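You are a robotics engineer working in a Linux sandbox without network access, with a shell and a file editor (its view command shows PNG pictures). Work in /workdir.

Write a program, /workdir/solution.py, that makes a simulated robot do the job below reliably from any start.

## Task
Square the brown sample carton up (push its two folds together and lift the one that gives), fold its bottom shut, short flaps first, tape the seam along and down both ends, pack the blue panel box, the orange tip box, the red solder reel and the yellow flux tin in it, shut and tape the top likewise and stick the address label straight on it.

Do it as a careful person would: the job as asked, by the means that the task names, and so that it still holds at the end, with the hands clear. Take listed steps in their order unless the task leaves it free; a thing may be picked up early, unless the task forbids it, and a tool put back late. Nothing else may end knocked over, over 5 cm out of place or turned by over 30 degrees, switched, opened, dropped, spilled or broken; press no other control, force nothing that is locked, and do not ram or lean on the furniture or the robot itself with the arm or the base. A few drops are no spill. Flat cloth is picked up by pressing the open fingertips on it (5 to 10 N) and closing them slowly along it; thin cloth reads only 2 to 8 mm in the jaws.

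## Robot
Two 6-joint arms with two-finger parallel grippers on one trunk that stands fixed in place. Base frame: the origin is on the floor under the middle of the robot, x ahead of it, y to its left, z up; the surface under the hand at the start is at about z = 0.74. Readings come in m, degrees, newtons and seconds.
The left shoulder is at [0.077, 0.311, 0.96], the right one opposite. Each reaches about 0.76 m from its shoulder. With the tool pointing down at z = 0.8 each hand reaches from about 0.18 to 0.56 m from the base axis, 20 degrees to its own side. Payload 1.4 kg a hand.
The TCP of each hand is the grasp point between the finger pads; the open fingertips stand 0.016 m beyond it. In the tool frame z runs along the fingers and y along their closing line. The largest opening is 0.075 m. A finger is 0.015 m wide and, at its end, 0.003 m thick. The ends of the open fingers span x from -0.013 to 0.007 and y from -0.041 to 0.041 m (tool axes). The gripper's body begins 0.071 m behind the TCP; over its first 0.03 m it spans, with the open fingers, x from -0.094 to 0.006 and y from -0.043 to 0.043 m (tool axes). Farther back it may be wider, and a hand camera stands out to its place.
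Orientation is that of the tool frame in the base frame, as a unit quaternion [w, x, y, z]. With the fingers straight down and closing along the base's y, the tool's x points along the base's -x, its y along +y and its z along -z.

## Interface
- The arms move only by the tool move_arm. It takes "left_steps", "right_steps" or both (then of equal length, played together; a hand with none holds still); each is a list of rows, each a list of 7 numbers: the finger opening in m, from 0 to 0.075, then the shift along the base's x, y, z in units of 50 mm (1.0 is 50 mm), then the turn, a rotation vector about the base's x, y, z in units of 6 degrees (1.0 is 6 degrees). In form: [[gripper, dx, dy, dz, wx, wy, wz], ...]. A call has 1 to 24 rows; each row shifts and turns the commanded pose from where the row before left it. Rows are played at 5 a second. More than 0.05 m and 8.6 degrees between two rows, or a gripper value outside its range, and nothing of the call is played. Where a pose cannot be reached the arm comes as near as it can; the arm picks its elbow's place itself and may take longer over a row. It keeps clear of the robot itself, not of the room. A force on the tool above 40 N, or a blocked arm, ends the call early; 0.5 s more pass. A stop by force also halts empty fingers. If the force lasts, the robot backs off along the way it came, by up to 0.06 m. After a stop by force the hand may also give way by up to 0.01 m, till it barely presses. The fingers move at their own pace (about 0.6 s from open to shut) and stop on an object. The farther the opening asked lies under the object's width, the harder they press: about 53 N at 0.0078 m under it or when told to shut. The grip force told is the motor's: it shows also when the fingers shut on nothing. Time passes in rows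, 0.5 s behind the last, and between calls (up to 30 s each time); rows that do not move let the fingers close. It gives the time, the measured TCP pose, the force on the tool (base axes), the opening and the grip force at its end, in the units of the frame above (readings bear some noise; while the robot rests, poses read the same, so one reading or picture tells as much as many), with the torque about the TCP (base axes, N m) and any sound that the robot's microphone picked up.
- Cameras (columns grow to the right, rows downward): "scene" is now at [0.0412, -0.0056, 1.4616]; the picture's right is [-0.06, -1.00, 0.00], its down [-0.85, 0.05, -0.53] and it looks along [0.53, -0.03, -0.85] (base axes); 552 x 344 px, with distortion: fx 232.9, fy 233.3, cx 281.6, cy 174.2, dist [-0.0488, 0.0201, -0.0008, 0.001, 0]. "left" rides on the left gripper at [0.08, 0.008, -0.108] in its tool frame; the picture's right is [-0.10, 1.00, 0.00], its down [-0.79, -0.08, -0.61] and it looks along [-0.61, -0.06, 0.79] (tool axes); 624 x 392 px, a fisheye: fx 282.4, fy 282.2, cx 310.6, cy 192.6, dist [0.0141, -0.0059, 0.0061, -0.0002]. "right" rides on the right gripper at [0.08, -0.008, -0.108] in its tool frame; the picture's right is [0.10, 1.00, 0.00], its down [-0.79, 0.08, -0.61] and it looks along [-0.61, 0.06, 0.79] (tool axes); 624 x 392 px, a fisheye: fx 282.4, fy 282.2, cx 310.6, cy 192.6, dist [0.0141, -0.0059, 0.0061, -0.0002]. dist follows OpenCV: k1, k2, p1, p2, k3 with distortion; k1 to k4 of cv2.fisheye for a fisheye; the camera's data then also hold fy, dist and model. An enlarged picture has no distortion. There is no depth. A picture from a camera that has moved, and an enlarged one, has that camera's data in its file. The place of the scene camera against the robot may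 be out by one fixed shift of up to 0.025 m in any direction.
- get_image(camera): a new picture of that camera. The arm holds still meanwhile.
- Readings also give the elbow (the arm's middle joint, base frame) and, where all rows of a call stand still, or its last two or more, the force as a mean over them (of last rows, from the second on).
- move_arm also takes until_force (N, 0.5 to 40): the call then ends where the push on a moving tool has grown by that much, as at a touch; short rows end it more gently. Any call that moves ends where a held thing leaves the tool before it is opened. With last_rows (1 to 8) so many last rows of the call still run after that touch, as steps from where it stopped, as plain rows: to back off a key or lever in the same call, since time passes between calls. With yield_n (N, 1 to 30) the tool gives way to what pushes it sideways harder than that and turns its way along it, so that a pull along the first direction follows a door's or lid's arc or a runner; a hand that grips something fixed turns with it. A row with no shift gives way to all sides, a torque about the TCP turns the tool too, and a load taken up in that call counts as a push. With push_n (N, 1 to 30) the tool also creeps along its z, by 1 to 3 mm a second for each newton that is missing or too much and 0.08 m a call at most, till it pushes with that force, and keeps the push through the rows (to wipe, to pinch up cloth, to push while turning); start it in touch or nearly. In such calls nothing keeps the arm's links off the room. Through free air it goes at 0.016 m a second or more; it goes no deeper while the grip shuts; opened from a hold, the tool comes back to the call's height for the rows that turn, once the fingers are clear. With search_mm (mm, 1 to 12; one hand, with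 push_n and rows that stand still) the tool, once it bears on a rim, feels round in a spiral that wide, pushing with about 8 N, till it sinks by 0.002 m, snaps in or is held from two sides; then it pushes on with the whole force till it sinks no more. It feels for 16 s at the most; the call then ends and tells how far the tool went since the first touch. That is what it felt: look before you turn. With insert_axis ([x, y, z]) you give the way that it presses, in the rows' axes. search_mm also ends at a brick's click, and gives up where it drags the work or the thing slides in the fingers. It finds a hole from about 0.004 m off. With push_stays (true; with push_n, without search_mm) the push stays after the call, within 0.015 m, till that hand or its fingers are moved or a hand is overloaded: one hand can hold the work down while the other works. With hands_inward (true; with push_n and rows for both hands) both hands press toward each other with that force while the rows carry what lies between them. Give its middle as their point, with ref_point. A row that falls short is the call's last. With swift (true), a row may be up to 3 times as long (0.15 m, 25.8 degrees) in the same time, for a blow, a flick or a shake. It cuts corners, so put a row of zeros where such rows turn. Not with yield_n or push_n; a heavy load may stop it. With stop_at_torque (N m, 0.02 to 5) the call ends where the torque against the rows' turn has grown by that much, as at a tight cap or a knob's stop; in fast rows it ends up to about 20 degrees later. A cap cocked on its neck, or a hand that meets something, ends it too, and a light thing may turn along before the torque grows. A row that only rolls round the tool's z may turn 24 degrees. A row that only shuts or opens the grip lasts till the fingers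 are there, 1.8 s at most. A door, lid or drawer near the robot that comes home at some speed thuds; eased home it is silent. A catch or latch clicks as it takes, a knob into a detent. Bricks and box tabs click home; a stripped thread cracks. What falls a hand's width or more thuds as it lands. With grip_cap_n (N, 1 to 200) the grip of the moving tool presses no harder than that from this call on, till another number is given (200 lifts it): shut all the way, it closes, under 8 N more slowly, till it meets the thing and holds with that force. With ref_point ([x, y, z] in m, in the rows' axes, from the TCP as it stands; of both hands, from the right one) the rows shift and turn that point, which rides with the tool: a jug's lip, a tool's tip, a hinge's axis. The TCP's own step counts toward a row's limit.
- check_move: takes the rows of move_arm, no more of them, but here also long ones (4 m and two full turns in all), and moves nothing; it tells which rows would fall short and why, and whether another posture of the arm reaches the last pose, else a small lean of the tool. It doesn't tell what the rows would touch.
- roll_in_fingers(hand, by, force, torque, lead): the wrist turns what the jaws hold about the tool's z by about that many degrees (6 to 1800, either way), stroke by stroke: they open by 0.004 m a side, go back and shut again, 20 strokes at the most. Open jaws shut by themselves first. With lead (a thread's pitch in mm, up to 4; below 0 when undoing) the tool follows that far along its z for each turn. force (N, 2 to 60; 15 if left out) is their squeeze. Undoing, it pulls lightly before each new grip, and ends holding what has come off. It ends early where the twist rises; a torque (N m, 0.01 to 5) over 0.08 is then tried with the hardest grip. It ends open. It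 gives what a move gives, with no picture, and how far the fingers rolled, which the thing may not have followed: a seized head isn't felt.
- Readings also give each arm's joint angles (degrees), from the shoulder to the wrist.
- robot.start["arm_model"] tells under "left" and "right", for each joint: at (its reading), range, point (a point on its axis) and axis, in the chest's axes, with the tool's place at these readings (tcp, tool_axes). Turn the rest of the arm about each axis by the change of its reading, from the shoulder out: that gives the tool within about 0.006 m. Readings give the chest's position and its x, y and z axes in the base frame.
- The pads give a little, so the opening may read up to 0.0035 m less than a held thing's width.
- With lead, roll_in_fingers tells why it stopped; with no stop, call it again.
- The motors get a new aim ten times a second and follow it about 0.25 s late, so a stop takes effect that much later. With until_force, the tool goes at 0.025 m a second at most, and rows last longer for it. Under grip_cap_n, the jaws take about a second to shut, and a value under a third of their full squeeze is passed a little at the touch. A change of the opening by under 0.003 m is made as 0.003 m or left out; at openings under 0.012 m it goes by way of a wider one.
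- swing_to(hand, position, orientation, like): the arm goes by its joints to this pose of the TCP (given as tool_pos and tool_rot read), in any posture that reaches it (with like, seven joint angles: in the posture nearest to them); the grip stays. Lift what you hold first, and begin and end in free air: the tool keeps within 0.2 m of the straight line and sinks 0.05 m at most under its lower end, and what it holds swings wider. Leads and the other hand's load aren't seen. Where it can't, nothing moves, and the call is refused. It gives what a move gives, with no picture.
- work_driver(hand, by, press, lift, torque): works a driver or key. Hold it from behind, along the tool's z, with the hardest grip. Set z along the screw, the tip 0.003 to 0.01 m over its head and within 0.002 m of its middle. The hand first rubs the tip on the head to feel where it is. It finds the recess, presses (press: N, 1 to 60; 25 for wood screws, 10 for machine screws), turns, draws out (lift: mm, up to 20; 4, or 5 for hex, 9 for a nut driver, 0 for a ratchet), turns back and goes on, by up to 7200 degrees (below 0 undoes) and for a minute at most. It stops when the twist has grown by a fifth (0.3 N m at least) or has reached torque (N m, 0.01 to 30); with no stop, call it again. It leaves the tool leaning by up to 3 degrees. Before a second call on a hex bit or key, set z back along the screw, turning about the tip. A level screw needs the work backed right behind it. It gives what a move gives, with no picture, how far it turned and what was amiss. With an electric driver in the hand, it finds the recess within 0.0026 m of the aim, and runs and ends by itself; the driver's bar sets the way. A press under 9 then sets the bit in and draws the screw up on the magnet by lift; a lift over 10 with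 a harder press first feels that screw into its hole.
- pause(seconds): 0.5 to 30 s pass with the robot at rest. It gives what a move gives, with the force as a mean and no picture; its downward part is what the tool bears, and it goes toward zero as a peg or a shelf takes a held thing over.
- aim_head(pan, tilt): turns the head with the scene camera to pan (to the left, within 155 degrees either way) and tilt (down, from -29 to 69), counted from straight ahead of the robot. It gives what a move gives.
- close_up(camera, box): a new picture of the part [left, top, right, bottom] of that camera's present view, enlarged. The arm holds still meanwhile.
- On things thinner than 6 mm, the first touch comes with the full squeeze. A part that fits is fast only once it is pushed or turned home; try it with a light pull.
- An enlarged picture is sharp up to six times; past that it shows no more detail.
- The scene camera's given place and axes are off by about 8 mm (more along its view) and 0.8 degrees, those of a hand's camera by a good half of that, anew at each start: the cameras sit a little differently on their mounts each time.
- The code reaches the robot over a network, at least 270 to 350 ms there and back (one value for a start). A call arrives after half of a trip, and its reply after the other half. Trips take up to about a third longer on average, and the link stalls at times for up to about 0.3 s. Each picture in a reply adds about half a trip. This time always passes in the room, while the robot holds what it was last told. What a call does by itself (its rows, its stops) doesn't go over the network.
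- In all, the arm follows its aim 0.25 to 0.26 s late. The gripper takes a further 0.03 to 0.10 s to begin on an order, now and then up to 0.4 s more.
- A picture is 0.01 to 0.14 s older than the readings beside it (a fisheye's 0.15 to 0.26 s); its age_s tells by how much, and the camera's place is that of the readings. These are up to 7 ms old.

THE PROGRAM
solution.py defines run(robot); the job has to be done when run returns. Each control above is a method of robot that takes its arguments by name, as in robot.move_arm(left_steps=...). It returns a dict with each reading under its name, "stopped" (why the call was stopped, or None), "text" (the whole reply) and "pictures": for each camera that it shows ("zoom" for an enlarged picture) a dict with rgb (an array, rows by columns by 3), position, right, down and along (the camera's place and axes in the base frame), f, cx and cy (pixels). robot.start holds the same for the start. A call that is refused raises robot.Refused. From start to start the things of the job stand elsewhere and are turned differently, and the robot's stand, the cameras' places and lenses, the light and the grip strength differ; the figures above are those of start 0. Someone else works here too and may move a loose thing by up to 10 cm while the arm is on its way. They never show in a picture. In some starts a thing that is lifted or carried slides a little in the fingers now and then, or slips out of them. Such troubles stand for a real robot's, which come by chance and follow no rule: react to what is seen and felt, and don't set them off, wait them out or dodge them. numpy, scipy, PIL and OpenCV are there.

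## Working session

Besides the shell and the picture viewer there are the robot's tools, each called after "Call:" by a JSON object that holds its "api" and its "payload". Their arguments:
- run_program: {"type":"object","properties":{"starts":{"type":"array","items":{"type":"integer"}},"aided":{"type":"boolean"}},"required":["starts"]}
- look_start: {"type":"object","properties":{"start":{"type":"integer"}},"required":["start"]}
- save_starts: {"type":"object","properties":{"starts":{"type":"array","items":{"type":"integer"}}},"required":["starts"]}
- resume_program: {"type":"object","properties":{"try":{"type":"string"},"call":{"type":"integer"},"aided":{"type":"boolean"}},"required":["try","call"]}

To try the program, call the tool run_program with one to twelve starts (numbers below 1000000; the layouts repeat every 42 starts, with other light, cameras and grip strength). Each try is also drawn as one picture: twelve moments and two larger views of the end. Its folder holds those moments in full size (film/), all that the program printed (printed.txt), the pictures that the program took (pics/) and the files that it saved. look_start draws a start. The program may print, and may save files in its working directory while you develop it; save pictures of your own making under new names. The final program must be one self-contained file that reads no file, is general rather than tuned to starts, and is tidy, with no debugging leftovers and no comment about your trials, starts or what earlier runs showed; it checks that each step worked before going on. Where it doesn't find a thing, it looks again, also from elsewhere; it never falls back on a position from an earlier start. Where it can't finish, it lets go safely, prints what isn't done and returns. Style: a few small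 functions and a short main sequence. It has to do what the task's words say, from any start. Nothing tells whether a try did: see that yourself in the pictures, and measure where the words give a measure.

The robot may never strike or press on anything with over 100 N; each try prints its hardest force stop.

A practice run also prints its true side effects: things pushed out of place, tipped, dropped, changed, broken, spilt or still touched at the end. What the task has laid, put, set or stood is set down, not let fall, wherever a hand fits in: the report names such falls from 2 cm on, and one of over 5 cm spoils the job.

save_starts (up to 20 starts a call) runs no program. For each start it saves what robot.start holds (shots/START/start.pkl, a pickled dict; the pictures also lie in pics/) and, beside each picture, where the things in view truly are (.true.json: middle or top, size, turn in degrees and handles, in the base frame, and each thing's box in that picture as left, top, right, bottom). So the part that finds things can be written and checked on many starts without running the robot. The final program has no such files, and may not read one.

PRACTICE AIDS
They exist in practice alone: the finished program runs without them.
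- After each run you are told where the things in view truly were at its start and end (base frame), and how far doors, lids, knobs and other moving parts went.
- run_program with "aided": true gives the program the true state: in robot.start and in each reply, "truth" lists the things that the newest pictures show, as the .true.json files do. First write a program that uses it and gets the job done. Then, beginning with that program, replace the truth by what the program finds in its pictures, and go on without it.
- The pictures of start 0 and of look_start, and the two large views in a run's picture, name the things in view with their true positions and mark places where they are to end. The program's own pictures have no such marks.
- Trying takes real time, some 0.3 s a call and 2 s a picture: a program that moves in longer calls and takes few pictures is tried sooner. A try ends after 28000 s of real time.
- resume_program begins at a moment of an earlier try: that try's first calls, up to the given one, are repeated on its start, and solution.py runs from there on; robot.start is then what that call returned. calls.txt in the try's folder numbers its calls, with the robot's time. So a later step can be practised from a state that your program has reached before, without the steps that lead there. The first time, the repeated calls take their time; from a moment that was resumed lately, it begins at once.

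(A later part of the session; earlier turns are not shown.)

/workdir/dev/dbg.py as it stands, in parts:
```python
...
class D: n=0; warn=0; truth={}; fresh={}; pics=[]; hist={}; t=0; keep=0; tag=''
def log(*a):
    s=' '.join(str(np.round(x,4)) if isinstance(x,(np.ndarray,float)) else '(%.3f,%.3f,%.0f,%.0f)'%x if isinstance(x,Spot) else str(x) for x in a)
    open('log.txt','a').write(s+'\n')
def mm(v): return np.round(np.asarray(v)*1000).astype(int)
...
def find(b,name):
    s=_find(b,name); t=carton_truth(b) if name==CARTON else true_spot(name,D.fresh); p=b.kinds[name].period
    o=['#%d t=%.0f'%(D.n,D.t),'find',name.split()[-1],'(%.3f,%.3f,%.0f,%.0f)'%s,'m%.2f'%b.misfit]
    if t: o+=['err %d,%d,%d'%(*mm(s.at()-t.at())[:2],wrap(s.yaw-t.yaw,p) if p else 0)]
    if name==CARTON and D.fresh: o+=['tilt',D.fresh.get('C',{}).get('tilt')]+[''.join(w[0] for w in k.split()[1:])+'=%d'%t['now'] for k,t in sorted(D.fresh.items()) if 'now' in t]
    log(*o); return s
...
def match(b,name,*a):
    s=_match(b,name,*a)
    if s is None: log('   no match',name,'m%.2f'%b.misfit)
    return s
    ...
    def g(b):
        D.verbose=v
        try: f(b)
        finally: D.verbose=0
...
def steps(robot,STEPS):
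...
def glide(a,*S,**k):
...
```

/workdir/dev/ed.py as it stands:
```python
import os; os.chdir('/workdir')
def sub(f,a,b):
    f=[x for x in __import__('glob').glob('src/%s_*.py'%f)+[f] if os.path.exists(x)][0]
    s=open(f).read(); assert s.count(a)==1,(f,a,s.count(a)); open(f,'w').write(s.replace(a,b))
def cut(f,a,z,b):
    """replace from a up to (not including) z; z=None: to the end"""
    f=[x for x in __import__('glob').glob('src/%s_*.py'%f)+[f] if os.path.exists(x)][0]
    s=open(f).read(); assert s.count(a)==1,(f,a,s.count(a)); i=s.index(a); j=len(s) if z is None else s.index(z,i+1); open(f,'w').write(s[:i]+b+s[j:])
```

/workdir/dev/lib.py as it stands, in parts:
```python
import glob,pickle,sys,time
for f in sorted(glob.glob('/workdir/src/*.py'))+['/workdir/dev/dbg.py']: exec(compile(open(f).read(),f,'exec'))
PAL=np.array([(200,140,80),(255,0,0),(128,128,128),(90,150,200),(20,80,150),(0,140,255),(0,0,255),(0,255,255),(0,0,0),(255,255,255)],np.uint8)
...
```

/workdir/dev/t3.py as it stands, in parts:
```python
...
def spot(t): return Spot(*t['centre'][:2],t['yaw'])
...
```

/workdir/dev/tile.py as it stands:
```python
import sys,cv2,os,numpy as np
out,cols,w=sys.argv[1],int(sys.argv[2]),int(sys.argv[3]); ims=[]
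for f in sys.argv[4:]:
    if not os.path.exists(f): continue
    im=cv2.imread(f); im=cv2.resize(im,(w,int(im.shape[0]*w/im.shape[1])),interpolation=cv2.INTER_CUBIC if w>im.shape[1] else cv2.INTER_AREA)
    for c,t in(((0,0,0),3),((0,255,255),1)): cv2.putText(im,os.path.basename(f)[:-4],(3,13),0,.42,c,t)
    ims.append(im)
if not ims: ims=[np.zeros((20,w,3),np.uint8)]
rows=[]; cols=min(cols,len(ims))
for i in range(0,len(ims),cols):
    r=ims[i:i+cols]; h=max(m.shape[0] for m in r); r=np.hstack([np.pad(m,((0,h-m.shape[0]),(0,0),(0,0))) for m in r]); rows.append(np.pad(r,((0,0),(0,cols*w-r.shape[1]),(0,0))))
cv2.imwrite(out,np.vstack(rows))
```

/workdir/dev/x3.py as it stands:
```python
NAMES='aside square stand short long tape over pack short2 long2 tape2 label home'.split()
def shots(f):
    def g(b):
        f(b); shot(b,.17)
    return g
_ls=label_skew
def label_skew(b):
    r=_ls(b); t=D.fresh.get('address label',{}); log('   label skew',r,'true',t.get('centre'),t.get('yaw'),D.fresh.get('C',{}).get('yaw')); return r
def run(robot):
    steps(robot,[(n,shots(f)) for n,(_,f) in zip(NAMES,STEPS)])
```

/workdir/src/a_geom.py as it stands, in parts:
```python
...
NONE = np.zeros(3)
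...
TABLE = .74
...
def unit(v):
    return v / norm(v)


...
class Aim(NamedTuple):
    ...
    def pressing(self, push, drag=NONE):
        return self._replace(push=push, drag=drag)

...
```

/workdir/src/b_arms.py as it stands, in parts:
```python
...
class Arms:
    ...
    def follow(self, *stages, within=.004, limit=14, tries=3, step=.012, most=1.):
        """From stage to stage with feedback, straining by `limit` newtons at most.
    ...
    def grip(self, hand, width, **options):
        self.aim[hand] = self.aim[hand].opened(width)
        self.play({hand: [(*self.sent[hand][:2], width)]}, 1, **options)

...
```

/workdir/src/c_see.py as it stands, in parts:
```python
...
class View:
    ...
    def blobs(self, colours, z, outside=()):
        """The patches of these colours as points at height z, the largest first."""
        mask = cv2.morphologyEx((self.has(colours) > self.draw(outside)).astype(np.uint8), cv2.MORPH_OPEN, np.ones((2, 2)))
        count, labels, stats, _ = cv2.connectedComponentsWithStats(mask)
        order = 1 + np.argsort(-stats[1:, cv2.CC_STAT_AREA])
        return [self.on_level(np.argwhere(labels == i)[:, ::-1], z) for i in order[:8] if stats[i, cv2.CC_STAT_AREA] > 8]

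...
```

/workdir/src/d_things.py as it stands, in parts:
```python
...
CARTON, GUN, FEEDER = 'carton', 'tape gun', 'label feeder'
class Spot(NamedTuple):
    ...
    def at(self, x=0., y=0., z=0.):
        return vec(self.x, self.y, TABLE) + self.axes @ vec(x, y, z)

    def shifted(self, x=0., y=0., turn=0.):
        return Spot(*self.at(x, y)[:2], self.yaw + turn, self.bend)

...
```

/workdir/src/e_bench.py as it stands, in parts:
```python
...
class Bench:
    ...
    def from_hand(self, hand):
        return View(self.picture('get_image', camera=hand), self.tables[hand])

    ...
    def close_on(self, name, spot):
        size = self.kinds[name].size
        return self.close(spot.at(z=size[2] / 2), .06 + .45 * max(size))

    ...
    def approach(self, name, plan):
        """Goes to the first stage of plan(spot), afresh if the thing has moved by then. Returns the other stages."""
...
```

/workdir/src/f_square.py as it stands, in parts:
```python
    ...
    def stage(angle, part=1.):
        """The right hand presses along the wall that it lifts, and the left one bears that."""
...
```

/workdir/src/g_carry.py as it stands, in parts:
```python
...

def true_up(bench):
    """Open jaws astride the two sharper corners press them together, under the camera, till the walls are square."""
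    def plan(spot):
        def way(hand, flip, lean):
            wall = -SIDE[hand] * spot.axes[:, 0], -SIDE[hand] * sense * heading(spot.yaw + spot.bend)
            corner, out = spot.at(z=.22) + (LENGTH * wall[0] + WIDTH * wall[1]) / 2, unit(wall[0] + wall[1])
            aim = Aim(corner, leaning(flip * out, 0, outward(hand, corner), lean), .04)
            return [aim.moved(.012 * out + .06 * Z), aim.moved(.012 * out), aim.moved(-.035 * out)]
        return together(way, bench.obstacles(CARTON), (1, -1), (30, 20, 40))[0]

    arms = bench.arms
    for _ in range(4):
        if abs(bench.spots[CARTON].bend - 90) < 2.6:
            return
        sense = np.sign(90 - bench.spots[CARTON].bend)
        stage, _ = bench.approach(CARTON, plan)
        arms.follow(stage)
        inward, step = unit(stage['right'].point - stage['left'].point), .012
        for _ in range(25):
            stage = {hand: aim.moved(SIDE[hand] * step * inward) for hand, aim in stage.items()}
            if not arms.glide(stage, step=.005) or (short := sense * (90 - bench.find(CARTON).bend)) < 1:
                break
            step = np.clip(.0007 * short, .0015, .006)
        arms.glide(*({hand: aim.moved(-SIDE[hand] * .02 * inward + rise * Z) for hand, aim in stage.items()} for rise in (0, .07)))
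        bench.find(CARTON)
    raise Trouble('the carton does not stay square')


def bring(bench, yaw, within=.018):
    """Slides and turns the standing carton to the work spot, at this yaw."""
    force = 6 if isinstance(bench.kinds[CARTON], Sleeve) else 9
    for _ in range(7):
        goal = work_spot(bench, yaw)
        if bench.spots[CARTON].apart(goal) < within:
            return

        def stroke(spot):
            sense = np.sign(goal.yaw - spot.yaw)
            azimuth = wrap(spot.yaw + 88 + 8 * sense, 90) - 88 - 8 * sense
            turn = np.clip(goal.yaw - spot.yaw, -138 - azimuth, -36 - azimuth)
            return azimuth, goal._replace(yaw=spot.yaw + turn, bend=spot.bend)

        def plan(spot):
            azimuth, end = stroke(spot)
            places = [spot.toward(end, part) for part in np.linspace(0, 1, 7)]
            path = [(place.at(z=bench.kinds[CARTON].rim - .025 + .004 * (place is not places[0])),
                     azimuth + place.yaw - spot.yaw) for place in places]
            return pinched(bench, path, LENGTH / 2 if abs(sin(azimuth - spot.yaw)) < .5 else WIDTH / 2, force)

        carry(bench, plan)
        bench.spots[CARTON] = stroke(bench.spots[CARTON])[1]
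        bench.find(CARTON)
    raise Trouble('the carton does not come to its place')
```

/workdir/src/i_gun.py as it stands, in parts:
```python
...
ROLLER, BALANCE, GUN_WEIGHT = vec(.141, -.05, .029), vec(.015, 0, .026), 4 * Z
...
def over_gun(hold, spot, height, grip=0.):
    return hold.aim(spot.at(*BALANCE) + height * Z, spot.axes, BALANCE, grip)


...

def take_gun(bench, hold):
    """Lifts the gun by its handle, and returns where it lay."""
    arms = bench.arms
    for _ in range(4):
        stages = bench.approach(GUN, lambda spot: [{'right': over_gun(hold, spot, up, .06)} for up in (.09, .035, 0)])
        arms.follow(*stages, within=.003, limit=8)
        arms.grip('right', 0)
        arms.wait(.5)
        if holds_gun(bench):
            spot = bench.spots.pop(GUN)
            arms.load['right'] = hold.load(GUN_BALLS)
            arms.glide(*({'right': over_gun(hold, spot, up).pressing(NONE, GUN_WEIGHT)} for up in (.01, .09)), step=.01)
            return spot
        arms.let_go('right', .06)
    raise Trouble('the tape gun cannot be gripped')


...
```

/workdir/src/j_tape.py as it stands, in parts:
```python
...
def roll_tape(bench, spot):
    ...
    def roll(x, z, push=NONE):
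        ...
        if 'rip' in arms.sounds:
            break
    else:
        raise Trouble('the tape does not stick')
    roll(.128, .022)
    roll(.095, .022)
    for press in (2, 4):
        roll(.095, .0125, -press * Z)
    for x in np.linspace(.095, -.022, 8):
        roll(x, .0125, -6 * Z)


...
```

Call:
{"api": "resume_program", "payload": {"try": "102_start12", "call": 197, "aided": true}}

```text
start 12: the program ran to its end; ended at 517 s after 54 calls; force stops 0; side effects: so gun is still touched; picture: runs/108_start12/film.png
truly, at the start (base frame, m): brown sample carton middle [0.431, 0.034, 0.742], turned -100.0 degrees; blue panel box middle [0.435, 0.209, 0.759], turned 14.0 degrees; brown sample carton inside top [0.389, 0.041, 0.818], turned -100.0 degrees; orange tip box middle [0.538, -0.502, 0.752], turned -149.0 degrees; red solder reel middle [0.443, 0.361, 0.756], turned 28.0 degrees; yellow flux tin middle [0.625, -0.233, 0.755], turned -123.0 degrees; address label middle [0.238, 0.247, 0.815], turned -80.0 degrees; red tape gun middle [0.369, -0.306, 0.769], turned 10.0 degrees; label feeder middle [0.271, 0.253, 0.777], turned -80.0 degrees; brown sample carton right bottom flap middle [0.318, -0.134, 0.744], turned to -0.0 degrees (shut 90.0, open 0.0); brown sample carton right wall middle [0.4, -0.148, 0.744], turned to 2.0 degrees (shut 90.0, open 0.0); brown sample carton back bottom flap middle [0.32, -0.099, 0.751], turned to 0.0 degrees (shut 90.0, open 0.0); brown sample carton back wall middle [0.405, -0.114, 0.751], turned to 178.0 degrees (shut 90.0, open 0.0); brown sample carton back top flap middle [0.491, -0.128, 0.751], turned to 0.0 degrees (shut 90.0, open 0.0)
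truly, at the end (base frame, m): brown sample carton middle [0.328, -0.076, 0.864], turned -42.0 degrees; blue panel box middle [0.435, 0.209, 0.759], turned 14.0 degrees; brown sample carton inside top [0.379, -0.019, 0.906], turned -42.0 degrees; orange tip box middle [0.538, -0.502, 0.752], turned -149.0 degrees; red solder reel middle [0.443, 0.361, 0.756], turned 28.0 degrees; yellow flux tin middle [0.625, -0.233, 0.755], turned -123.0 degrees; address label middle [0.238, 0.247, 0.815], turned -80.0 degrees; red tape gun middle [0.327, -0.49, 0.769], turned 65.0 degrees; label feeder middle [0.271, 0.253, 0.777], turned -80.0 degrees; brown sample carton left wall middle [0.299, 0.054, 0.864], turned to 87.4 degrees (shut 90.0, open 0.0); brown sample carton left bottom flap middle [0.326, 0.027, 0.907], turned to 91.3 degrees (shut 90.0, open 0.0); brown sample carton left top flap middle [0.299, 0.054, 0.782], turned to -0.0 degrees (shut 90.0, open 0.0); brown sample carton back bottom flap middle [0.415, 0.011, 0.935], turned to 53.3 degrees (shut 90.0, open 0.0); brown sample carton back wall middle [0.436, 0.033, 0.864], turned to 92.6 degrees (shut 90.0, open 0.0); brown sample carton front top flap middle [0.328, -0.076, 0.778], turned to 0.8 degrees (shut 90.0, open 0.0)
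truly, parts that move: brown sample carton right bottom flap turns from 90 (shut) to 0 (open) degrees: -0 at the start, -0 to 164.3 on the way, 99.7 at the end; brown sample carton right wall turns from 90 (shut) to 0 (open) degrees: 2 at the start, 2 to 135 on the way, 87.4 at the end; brown sample carton back bottom flap turns from 90 (shut) to 0 (open) degrees: 0 at the start, -7.4 to 90.5 on the way, 53.3 at the end; brown sample carton back wall turns from 90 (shut) to 0 (open) degrees: 178 at the start, 45 to 178 on the way, 92.6 at the end; brown sample carton back top flap turns from 90 (shut) to 0 (open) degrees: 0 at the start, -0.3 to 1.1 on the way, -0.3 at the end; brown sample carton left bottom flap turns from 90 (shut) to 0 (open) degrees: 0 at the start, 0 to 150.4 on the way, 91.3 at the end; brown sample carton front top flap turns from 90 (shut) to 0 (open) degrees: 0 at the start, -0.3 to 1.1 on the way, 0.8 at the end; brown sample carton left top flap turns from 90 (shut) to 0 (open) degrees: 0 at the start, 0 to 0 on the way, -0 at the end
```

```bash
cd /workdir; dev/lg 108 - 30; ls runs/108*/g*.png runs/108*/pics/*right.png
```

```text
runs/108_start12
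#200 t=449 find carton (0.381,-0.019,0,55) m0.04 err 6,4,0 tilt 90 bbf=53 fbf=53 lbf=91 lw=87 rbf=99
#209 t=468 find carton (0.387,-0.020,-40,60) m0.04 err 6,2,2 tilt 90 bbf=53 fbf=53 lbf=91 lw=87 rbf=99
#212 t=478 find gun (0.253,-0.500,44,0) m0.02 err -1,8,0
#213 R [0 -2 7] [0 2 5] w59 q [-68 26 119 39 81 67] [-69 25 119 40 80 66] lead [0. 0. 0. 0. 0. 0.]
 gun [0.254, -0.508, 0.769] 44.0 w 0.0597
#215 R [1 -2 6] [-2 -1 8] w59 q [-68 26 119 39 81 67] [-69 26 118 40 80 66] lead [0.3 0.7 0.3 -0.8 0.4 0.4]
 gun [0.254, -0.508, 0.769] 44.0 w 0.0597
#217 R [1 -2 6] [-2 -2 11] w59 q [-68 26 119 39 81 67] [-69 26 118 40 80 67] lead [0.5 1.3 0.8 -1.6 0.8 0.6]
 gun [0.254, -0.508, 0.769] 44.0 w 0.0597
#219 R [8 5 42] [-5 -4 28] w59 q [-68 32 121 31 81 67] [-70 28 119 39 75 66] lead [0.5 1.4 1. -1.8 0.8 0.4]
 gun [0.264, -0.5, 0.769] 42.0 w 0.0597
#221 R [9 6 42] [-6 -7 28] w59 q [-68 32 121 31 81 67] [-70 28 119 40 75 66] lead [0.5 1.5 0.7 -2.5 1.6 0.2]
 gun [0.264, -0.499, 0.769] 42.0 w 0.0597
#223 R [9 5 42] [-6 -4 28] w59 q [-68 32 121 31 81 67] [-70 28 118 40 75 66] lead [0.5 1.4 0.7 -2.8 1.9 0.2]
 gun [0.265, -0.499, 0.769] 42.0 w 0.0597
 holds 0.0
#228 R [0 2 1] [-1 2 1] w0 q [-68 33 121 31 80 66] [-68 33 121 31 80 66] lead [0. 0. 0. 0. 0. 0.]
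 gun [0.287, -0.494, 0.769] 49.0 
#231 R [1 2 -2] [0 2 -2] w60 q [-70 25 117 44 80 64] [-70 25 117 44 80 64] lead [0. 0. 0. 0. 0. 0.]
 gun [0.302, -0.502, 0.769] 58.0 w 0.06
#234 t=500 find gun (0.301,-0.494,59,0) m0.01 err -1,8,1
#236 t=502 find gun (0.301,-0.494,59,0) m0.01 err -1,8,0
#237 R [1 -2 6] [0 -1 4] w60 q [-58 34 107 44 81 63] [-58 33 106 45 81 62] lead [0. 0. 0. 0. 0. 0.]
 gun [0.302, -0.502, 0.769] 58.0 w 0.06
#239 R [1 -2 5] [-1 0 5] w60 q [-58 34 107 44 81 63] [-58 33 106 45 81 62] lead [0.2 0.6 0.3 -0.4 0.4 0.1]
 gun [0.302, -0.502, 0.769] 58.0 w 0.06
#241 R [1 -2 5] [-1 -1 6] w60 q [-58 34 107 44 81 63] [-58 33 106 45 81 62] lead [0.3 1. 0.8 -1. 0.7 0.4]
 gun [0.302, -0.502, 0.769] 58.0 w 0.06
#243 R [0 -3 37] [-5 -6 26] w60 q [-58 38 108 38 81 63] [-59 34 106 44 79 62] lead [0.4 1.3 1.2 -1.6 0.9 0.6]
 gun [0.302, -0.502, 0.769] 58.0 w 0.0604
runs/108_start12/g214.png
runs/108_start12/g216.png
runs/108_start12/g218.png
runs/108_start12/g220.png
runs/108_start12/g222.png
runs/108_start12/g224.png
runs/108_start12/g229.png
runs/108_start12/g232.png
runs/108_start12/g238.png
runs/108_start12/g240.png
runs/108_start12/g242.png
runs/108_start12/g244.png
runs/108_start12/g246.png
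runs/108_start12/g248.png
runs/108_start12/pics/266_right.png
runs/108_start12/pics/291_right.png
```

```bash
cd /workdir; python3 dev/tile.py view/t.png 3 520 runs/108_start12/g214.png runs/108_start12/g220.png runs/108_start12/pics/266_right.png; head -2 runs/102_start12/log.txt; for s in 0 2 3 6 7 8 9; do head -12 runs/102_start$s/log.txt | grep -E 'edges'; grep 'find gun' runs/102_start$s/log.txt | sed -n '3p;5p'; done
```

```text
#26 t=44 find gun (0.369,-0.298,10,0) m0.03 err 0,8,0
#27 t=44 find carton (0.419,-0.035,-99,0) m0.05 err 1,5,1 tilt 0 bbf=0 btf=0 bw=178 fbf=0 lbf=0 rbf=0 rw=2
[ 0.0208  0.0035 -0.0181 -0.001   0.0048 -0.0044] edges [ 230  702  566 -609]
#46 t=74 find gun (0.281,-0.513,52,0) m0.02 err -3,11,0
#305 t=628 find gun (0.281,-0.514,50,0) m0.02 err -3,12,1
[ 0.0334 -0.0169 -0.0158  0.0275 -0.005  -0.0023] edges [ 276  745  573 -602]
#46 t=74 find gun (0.329,-0.395,48,0) m0.04 err -1,8,0
[ 0.0301 -0.0096 -0.0173  0.0026  0.0035  0.0046] edges [ 274  754  620 -575]
#46 t=76 find gun (0.317,-0.479,54,0) m0.00 err -3,-3,0
#272 t=571 find gun (0.316,-0.474,58,0) m0.00 err -3,-3,1
[-0.0053  0.0044  0.0025  0.0061  0.0032 -0.0098] edges [ 183  655  613 -574]
#46 t=75 find gun (0.457,-0.475,75,0) m0.01 err -3,-1,0
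#267 t=554 find gun (0.458,-0.475,74,0) m0.00 err -3,-1,1
[ 0.0093  0.0138 -0.0091 -0.0083  0.0039 -0.0028] edges [ 231  705  514 -663]
#46 t=76 find gun (0.284,-0.486,57,0) m0.02 err 0,6,0
#379 t=796 find gun (0.279,-0.482,57,0) m0.01 err -1,6,0
[-0.0219 -0.0043 -0.0044  0.0014  0.0089 -0.0046] edges [ 168  605  620 -571]
#38 t=64 find gun (0.395,-0.249,10,0) m0.01 err 1,1,1
#52 t=86 find gun (0.383,-0.400,55,0) m0.02 err 0,2,0
[ 0.009  -0.0077 -0.0147  0.0013  0.0023  0.0002] edges [ 228  716  571 -625]
#46 t=73 find gun (0.283,-0.373,53,0) m0.01 err -1,0,1
```

View /workdir/view/t.png

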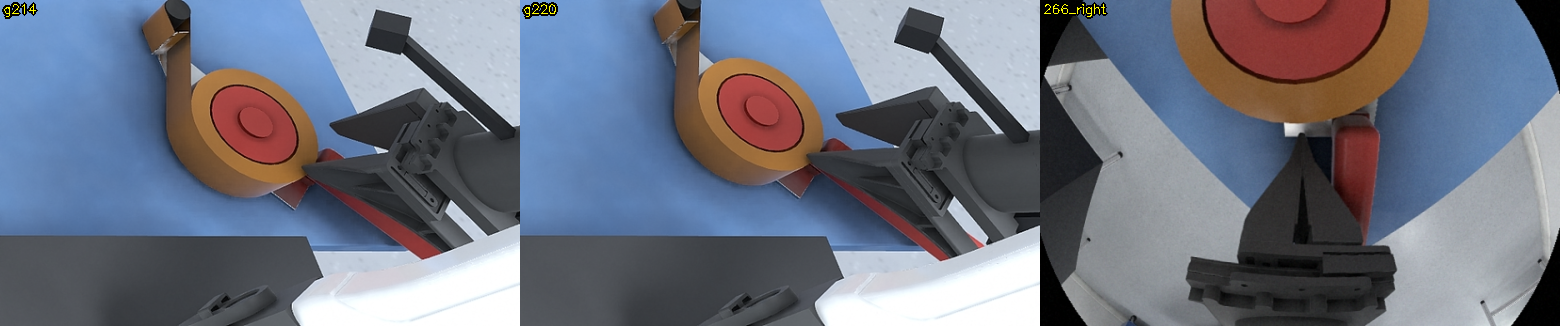

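```bash
cd /workdir; python3 - <<'E'
exec(open('/workdir/dev/ed.py').read())
cut('i','def take_gun(',"        arms.grip('right', 0)",'''def handle_seen(bench, spot):
    """The spot, shifted sideways to where the right hand's camera sees the handle."""
    points = np.vstack([spot.at(), *bench.from_hand('right').blobs('red', TABLE + .04)])
    x, y, _ = ((points - spot.at(0, -.017)) @ spot.axes).T
    handle = y[(abs(x + .06) < .025) & (abs(y) < .045)]
    return spot.shifted(0, np.median(handle)) if len(handle) > 100 else spot


def take_gun(bench, hold):
    """Lifts the gun by its handle, and returns where it lay."""
    def over(spot, *heights):
        return [{'right': over_gun(hold, spot, height, .066)} for height in heights]

    arms = bench.arms
    for _ in range(4):
        arms.follow(*bench.approach(GUN, lambda spot: over(spot, .09, .05)), within=.003, limit=8)
        seen = handle_seen(bench, bench.spots[GUN])
        arms.follow(*over(seen, .045, 0), within=.004, limit=8, tries=2)
''')
sub('i','over_gun(hold, spot, up).pressing(NONE, GUN_WEIGHT)} for up in (.01, .09))','over_gun(hold, seen, up).pressing(NONE, GUN_WEIGHT)} for up in (.01, .09))')
sub('j','''    for x in np.linspace(.095, -.022, 8):
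        roll(x, .0125, -6 * Z)
''','''    for x in np.linspace(.095, .012, 6):
        roll(x, .0125, -6 * Z)
    with suppress(Trouble):                             # the left hand may be in the way
        for x in (-.005, -.022):
            roll(x, .0125, -6 * Z)
''')
open('dev/dbg.py','a').write('''_hs=handle_seen
def handle_seen(b,s):
    r=_hs(b,s); log('   handle seen',mm((r.at()-s.at())@s.axes)[1]); return r
''')
E
cat > dev/y1.py <<'E'
def skew(b,to):
    src=TU.replace('90',str(to)); g=dict(globals()); exec(src,g); log('-- to',to); g['true_up'](b)
def t(b):
    skew(b,78); log('-- square'); true_up(b); skew(b,100); log('-- square'); true_up(b)
def run(robot):
    steps(robot,[('square',0),('stand',stand_up),('t',t),('short',fold_short)])
E
python3 - <<'E'
s=open('/workdir/src/g_carry.py').read(); open('/workdir/dev/y2.py','w').write('TU=%r\n'%s[s.index('def true_up'):s.index('def bring')])
E
dev/res "102_start9:square" dev/y2.py dev/y1.py
```

```text
runs/102_start9 square call 123
19:54:43
```

Call:
{"api": "resume_program", "payload": {"try": "102_start9", "call": 123, "aided": true}}

```text
start 9: the program ran to its end; ended at 442 s after 119 calls; force stops 0; side effects: none; picture: runs/109_start9/film.png
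truly, at the start (base frame, m): blue panel box middle [0.586, 0.061, 0.759], turned -110.0 degrees; brown sample carton inside top [0.368, 0.05, 0.818], turned -90.0 degrees; orange tip box middle [0.47, -0.479, 0.752], turned -31.0 degrees; red solder reel middle [0.484, 0.419, 0.756], turned 13.0 degrees; yellow flux tin middle [0.362, -0.455, 0.755], turned -89.0 degrees; address label middle [0.348, 0.285, 0.815], turned -90.0 degrees; brown sample carton left bottom flap middle [0.328, 0.085, 0.748], turned to 0.0 degrees (shut 90.0, open 0.0); brown sample carton front bottom flap middle [0.324, 0.05, 0.742], turned to 0.0 degrees (shut 90.0, open 0.0); red tape gun middle [0.419, -0.306, 0.769], turned 10.0 degrees; brown sample carton left wall middle [0.41, 0.085, 0.748], turned to 2.0 degrees (shut 90.0, open 0.0); label feeder middle [0.381, 0.285, 0.777], turned -90.0 degrees; brown sample carton back bottom flap middle [0.324, -0.1, 0.751], turned to 0.0 degrees (shut 90.0, open 0.0); brown sample carton left top flap middle [0.492, 0.085, 0.748], turned to 0.0 degrees (shut 90.0, open 0.0); brown sample carton front top flap middle [0.496, 0.05, 0.742], turned to 0.0 degrees (shut 90.0, open 0.0); brown sample carton back wall middle [0.41, -0.1, 0.751], turned to 178.0 degrees (shut 90.0, open 0.0); brown sample carton right bottom flap middle [0.328, -0.135, 0.744], turned to -0.0 degrees (shut 90.0, open 0.0)
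truly, at the end (base frame, m): brown sample carton middle [0.288, -0.048, 0.864], turned -84.0 degrees; blue panel box middle [0.571, 0.257, 0.759], turned -90.0 degrees; brown sample carton inside top [0.364, -0.04, 0.906], turned -84.0 degrees; orange tip box middle [0.47, -0.479, 0.752], turned -31.0 degrees; red solder reel middle [0.484, 0.419, 0.756], turned 13.0 degrees; yellow flux tin middle [0.362, -0.455, 0.755], turned -89.0 degrees; address label middle [0.348, 0.285, 0.815], turned -90.0 degrees; brown sample carton right bottom flap middle [0.373, -0.115, 0.909], turned to 89.3 degrees (shut 90.0, open 0.0); brown sample carton left bottom flap middle [0.356, 0.032, 0.908], turned to 91.1 degrees (shut 90.0, open 0.0); brown sample carton left wall middle [0.353, 0.07, 0.864], turned to 88.8 degrees (shut 90.0, open 0.0); brown sample carton right wall middle [0.376, -0.153, 0.864], turned to 88.8 degrees (shut 90.0, open 0.0); brown sample carton front bottom flap middle [0.289, -0.048, 0.95], turned to 1.4 degrees (shut 90.0, open 0.0); brown sample carton back bottom flap middle [0.441, -0.035, 0.95], turned to 1.0 degrees (shut 90.0, open 0.0); brown sample carton back wall middle [0.441, -0.035, 0.864], turned to 91.2 degrees (shut 90.0, open 0.0); brown sample carton left top flap middle [0.353, 0.07, 0.782], turned to -0.0 degrees (shut 90.0, open 0.0); brown sample carton right top flap middle [0.376, -0.153, 0.782], turned to 0.0 degrees (shut 90.0, open 0.0)
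truly, parts that move: brown sample carton left bottom flap turns from 90 (shut) to 0 (open) degrees: 0 at the start, 0 to 149.8 on the way, 91.1 at the end; brown sample carton front bottom flap turns from 90 (shut) to 0 (open) degrees: 0 at the start, 0 to 1.7 on the way, 1.4 at the end; brown sample carton left wall turns from 90 (shut) to 0 (open) degrees: 2 at the start, 2 to 135 on the way, 88.8 at the end; brown sample carton back bottom flap turns from 90 (shut) to 0 (open) degrees: 0 at the start, -2.8 to 1.6 on the way, 1 at the end; brown sample carton left top flap turns from 90 (shut) to 0 (open) degrees: 0 at the start, 0 to 0 on the way, -0 at the end; brown sample carton front top flap turns from 90 (shut) to 0 (open) degrees: 0 at the start, 0 to 1.3 on the way, 1.3 at the end; brown sample carton back wall turns from 90 (shut) to 0 (open) degrees: 178 at the start, 45 to 178 on the way, 91.2 at the end; brown sample carton right bottom flap turns from 90 (shut) to 0 (open) degrees: -0 at the start, -0 to 147.1 on the way, 89.3 at the end
```

```bash
cd /workdir; dev/lg 109 - 70 | sed -E 's/ t=[0-9]+ find carton//; s/ tilt 90//'
```

```text
runs/109_start9
#128 (0.416,-0.073,-75,94) m0.00 err 1,-2,0 tilt 0 lw=92
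#137 (0.382,-0.027,-80,88) m0.02 err 1,1,0 lw=88
== stand call 137 t=288
-- to 78
#141 (0.382,-0.027,-80,88) m0.02 err 1,1,1 lw=88
#146 (0.378,-0.033,-79,84) m0.01 err 1,1,0 lw=84
#148 (0.377,-0.036,-78,82) m0.02 err 1,0,1 lw=82
#150 (0.377,-0.036,-78,82) m0.01 err 1,0,1 lw=82
#152 (0.376,-0.036,-77,82) m0.01 err 0,1,1 lw=80
#154 (0.377,-0.040,-76,78) m0.01 err 1,-2,1 lw=78 rbf=2
#156 (0.377,-0.037,-76,78) m0.02 err 1,0,1 lw=79
-- square
#159 (0.376,-0.034,-75,78) m0.02 err 0,3,1 lw=79
#162 (0.376,-0.034,-76,78) m0.02 err 0,3,1 lw=79
#164 (0.374,-0.032,-77,80) m0.02 err -1,4,0 lw=79
#166 (0.373,-0.031,-77,81) m0.02 err 0,4,0 lw=80
#168 (0.373,-0.032,-78,82) m0.02 err 0,3,0 lw=82
#170 (0.373,-0.033,-80,85) m0.02 err 0,3,0 lw=85
#172 (0.373,-0.033,-80,87) m0.02 err 0,4,0 lbf=2 lw=87
#174 (0.374,-0.033,-81,89) m0.02 err 0,4,0 lbf=2 lw=88
#176 (0.374,-0.033,-82,92) m0.02 err 1,4,0 lbf=3 lw=91
#178 (0.373,-0.033,-82,92) m0.02 err 0,4,0 lw=90
-- to 100
#181 (0.373,-0.033,-82,92) m0.02 err 0,4,0 lw=90
#184 (0.371,-0.032,-82,92) m0.02 err 0,4,0 lw=91
#186 (0.370,-0.032,-83,92) m0.02 err 0,3,0 lw=91
#188 (0.369,-0.031,-83,92) m0.02 err 0,3,0 lw=93
#190 (0.370,-0.029,-85,96) m0.02 err 0,4,0 lw=95
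#192 (0.370,-0.029,-86,98) m0.02 err 1,4,0 lw=97
#194 (0.370,-0.029,-87,100) m0.02 err 1,4,0 lbf=2 lw=98
#196 (0.370,-0.030,-86,100) m0.02 err 1,5,0 lw=98
-- square
#199 (0.370,-0.032,-86,100) m0.02 err 1,2,0 lw=98
#202 (0.368,-0.036,-84,96) m0.02 err 1,2,0 lw=94
#204 (0.367,-0.038,-84,94) m0.01 err 0,1,0 lw=92
#206 (0.367,-0.038,-84,94) m0.01 err 1,2,0 lw=91
#208 (0.366,-0.040,-83,91) m0.01 err 0,1,0 lw=89
#210 (0.366,-0.040,-83,90) m0.01 err 0,1,0 lw=88
#212 (0.367,-0.041,-84,88) m0.02 err 1,0,0 lw=88
== t call 212 t=382
#215 (0.367,-0.041,-84,88) m0.03 err 1,0,0 lw=88
#242 (0.367,-0.040,-84,4) m0.03 err 3,1,0 lbf=91 lw=88 rbf=89
== short call 242 t=442
real 170 sim 442 calls 242
```

```bash
cd /workdir; python3 - <<'E'
exec(open('/workdir/dev/ed.py').read())
sub('g','''        inward, step = unit(stage['right'].point - stage['left'].point), .012
''','''        inward, step, spot = unit(stage['right'].point - stage['left'].point), .012, bench.spots[CARTON]
''')
sub('g','''            if not arms.glide(stage, step=.005) or (short := sense * (90 - bench.find(CARTON).bend)) < 1:
                break
            step = np.clip(.0007 * short, .0015, .006)
''','''            spot = arms.glide(stage, step=.005) and bench.match(CARTON, bench.close_on(CARTON, spot), [spot])
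            if not spot or sense * (90 - spot.bend) < 1:
                break
            step = np.clip(.0007 * abs(90 - spot.bend), .0015, .006)
''')
E
dev/mk dev/dbg.py dev/x3.py
```

```text
20:01:21
```

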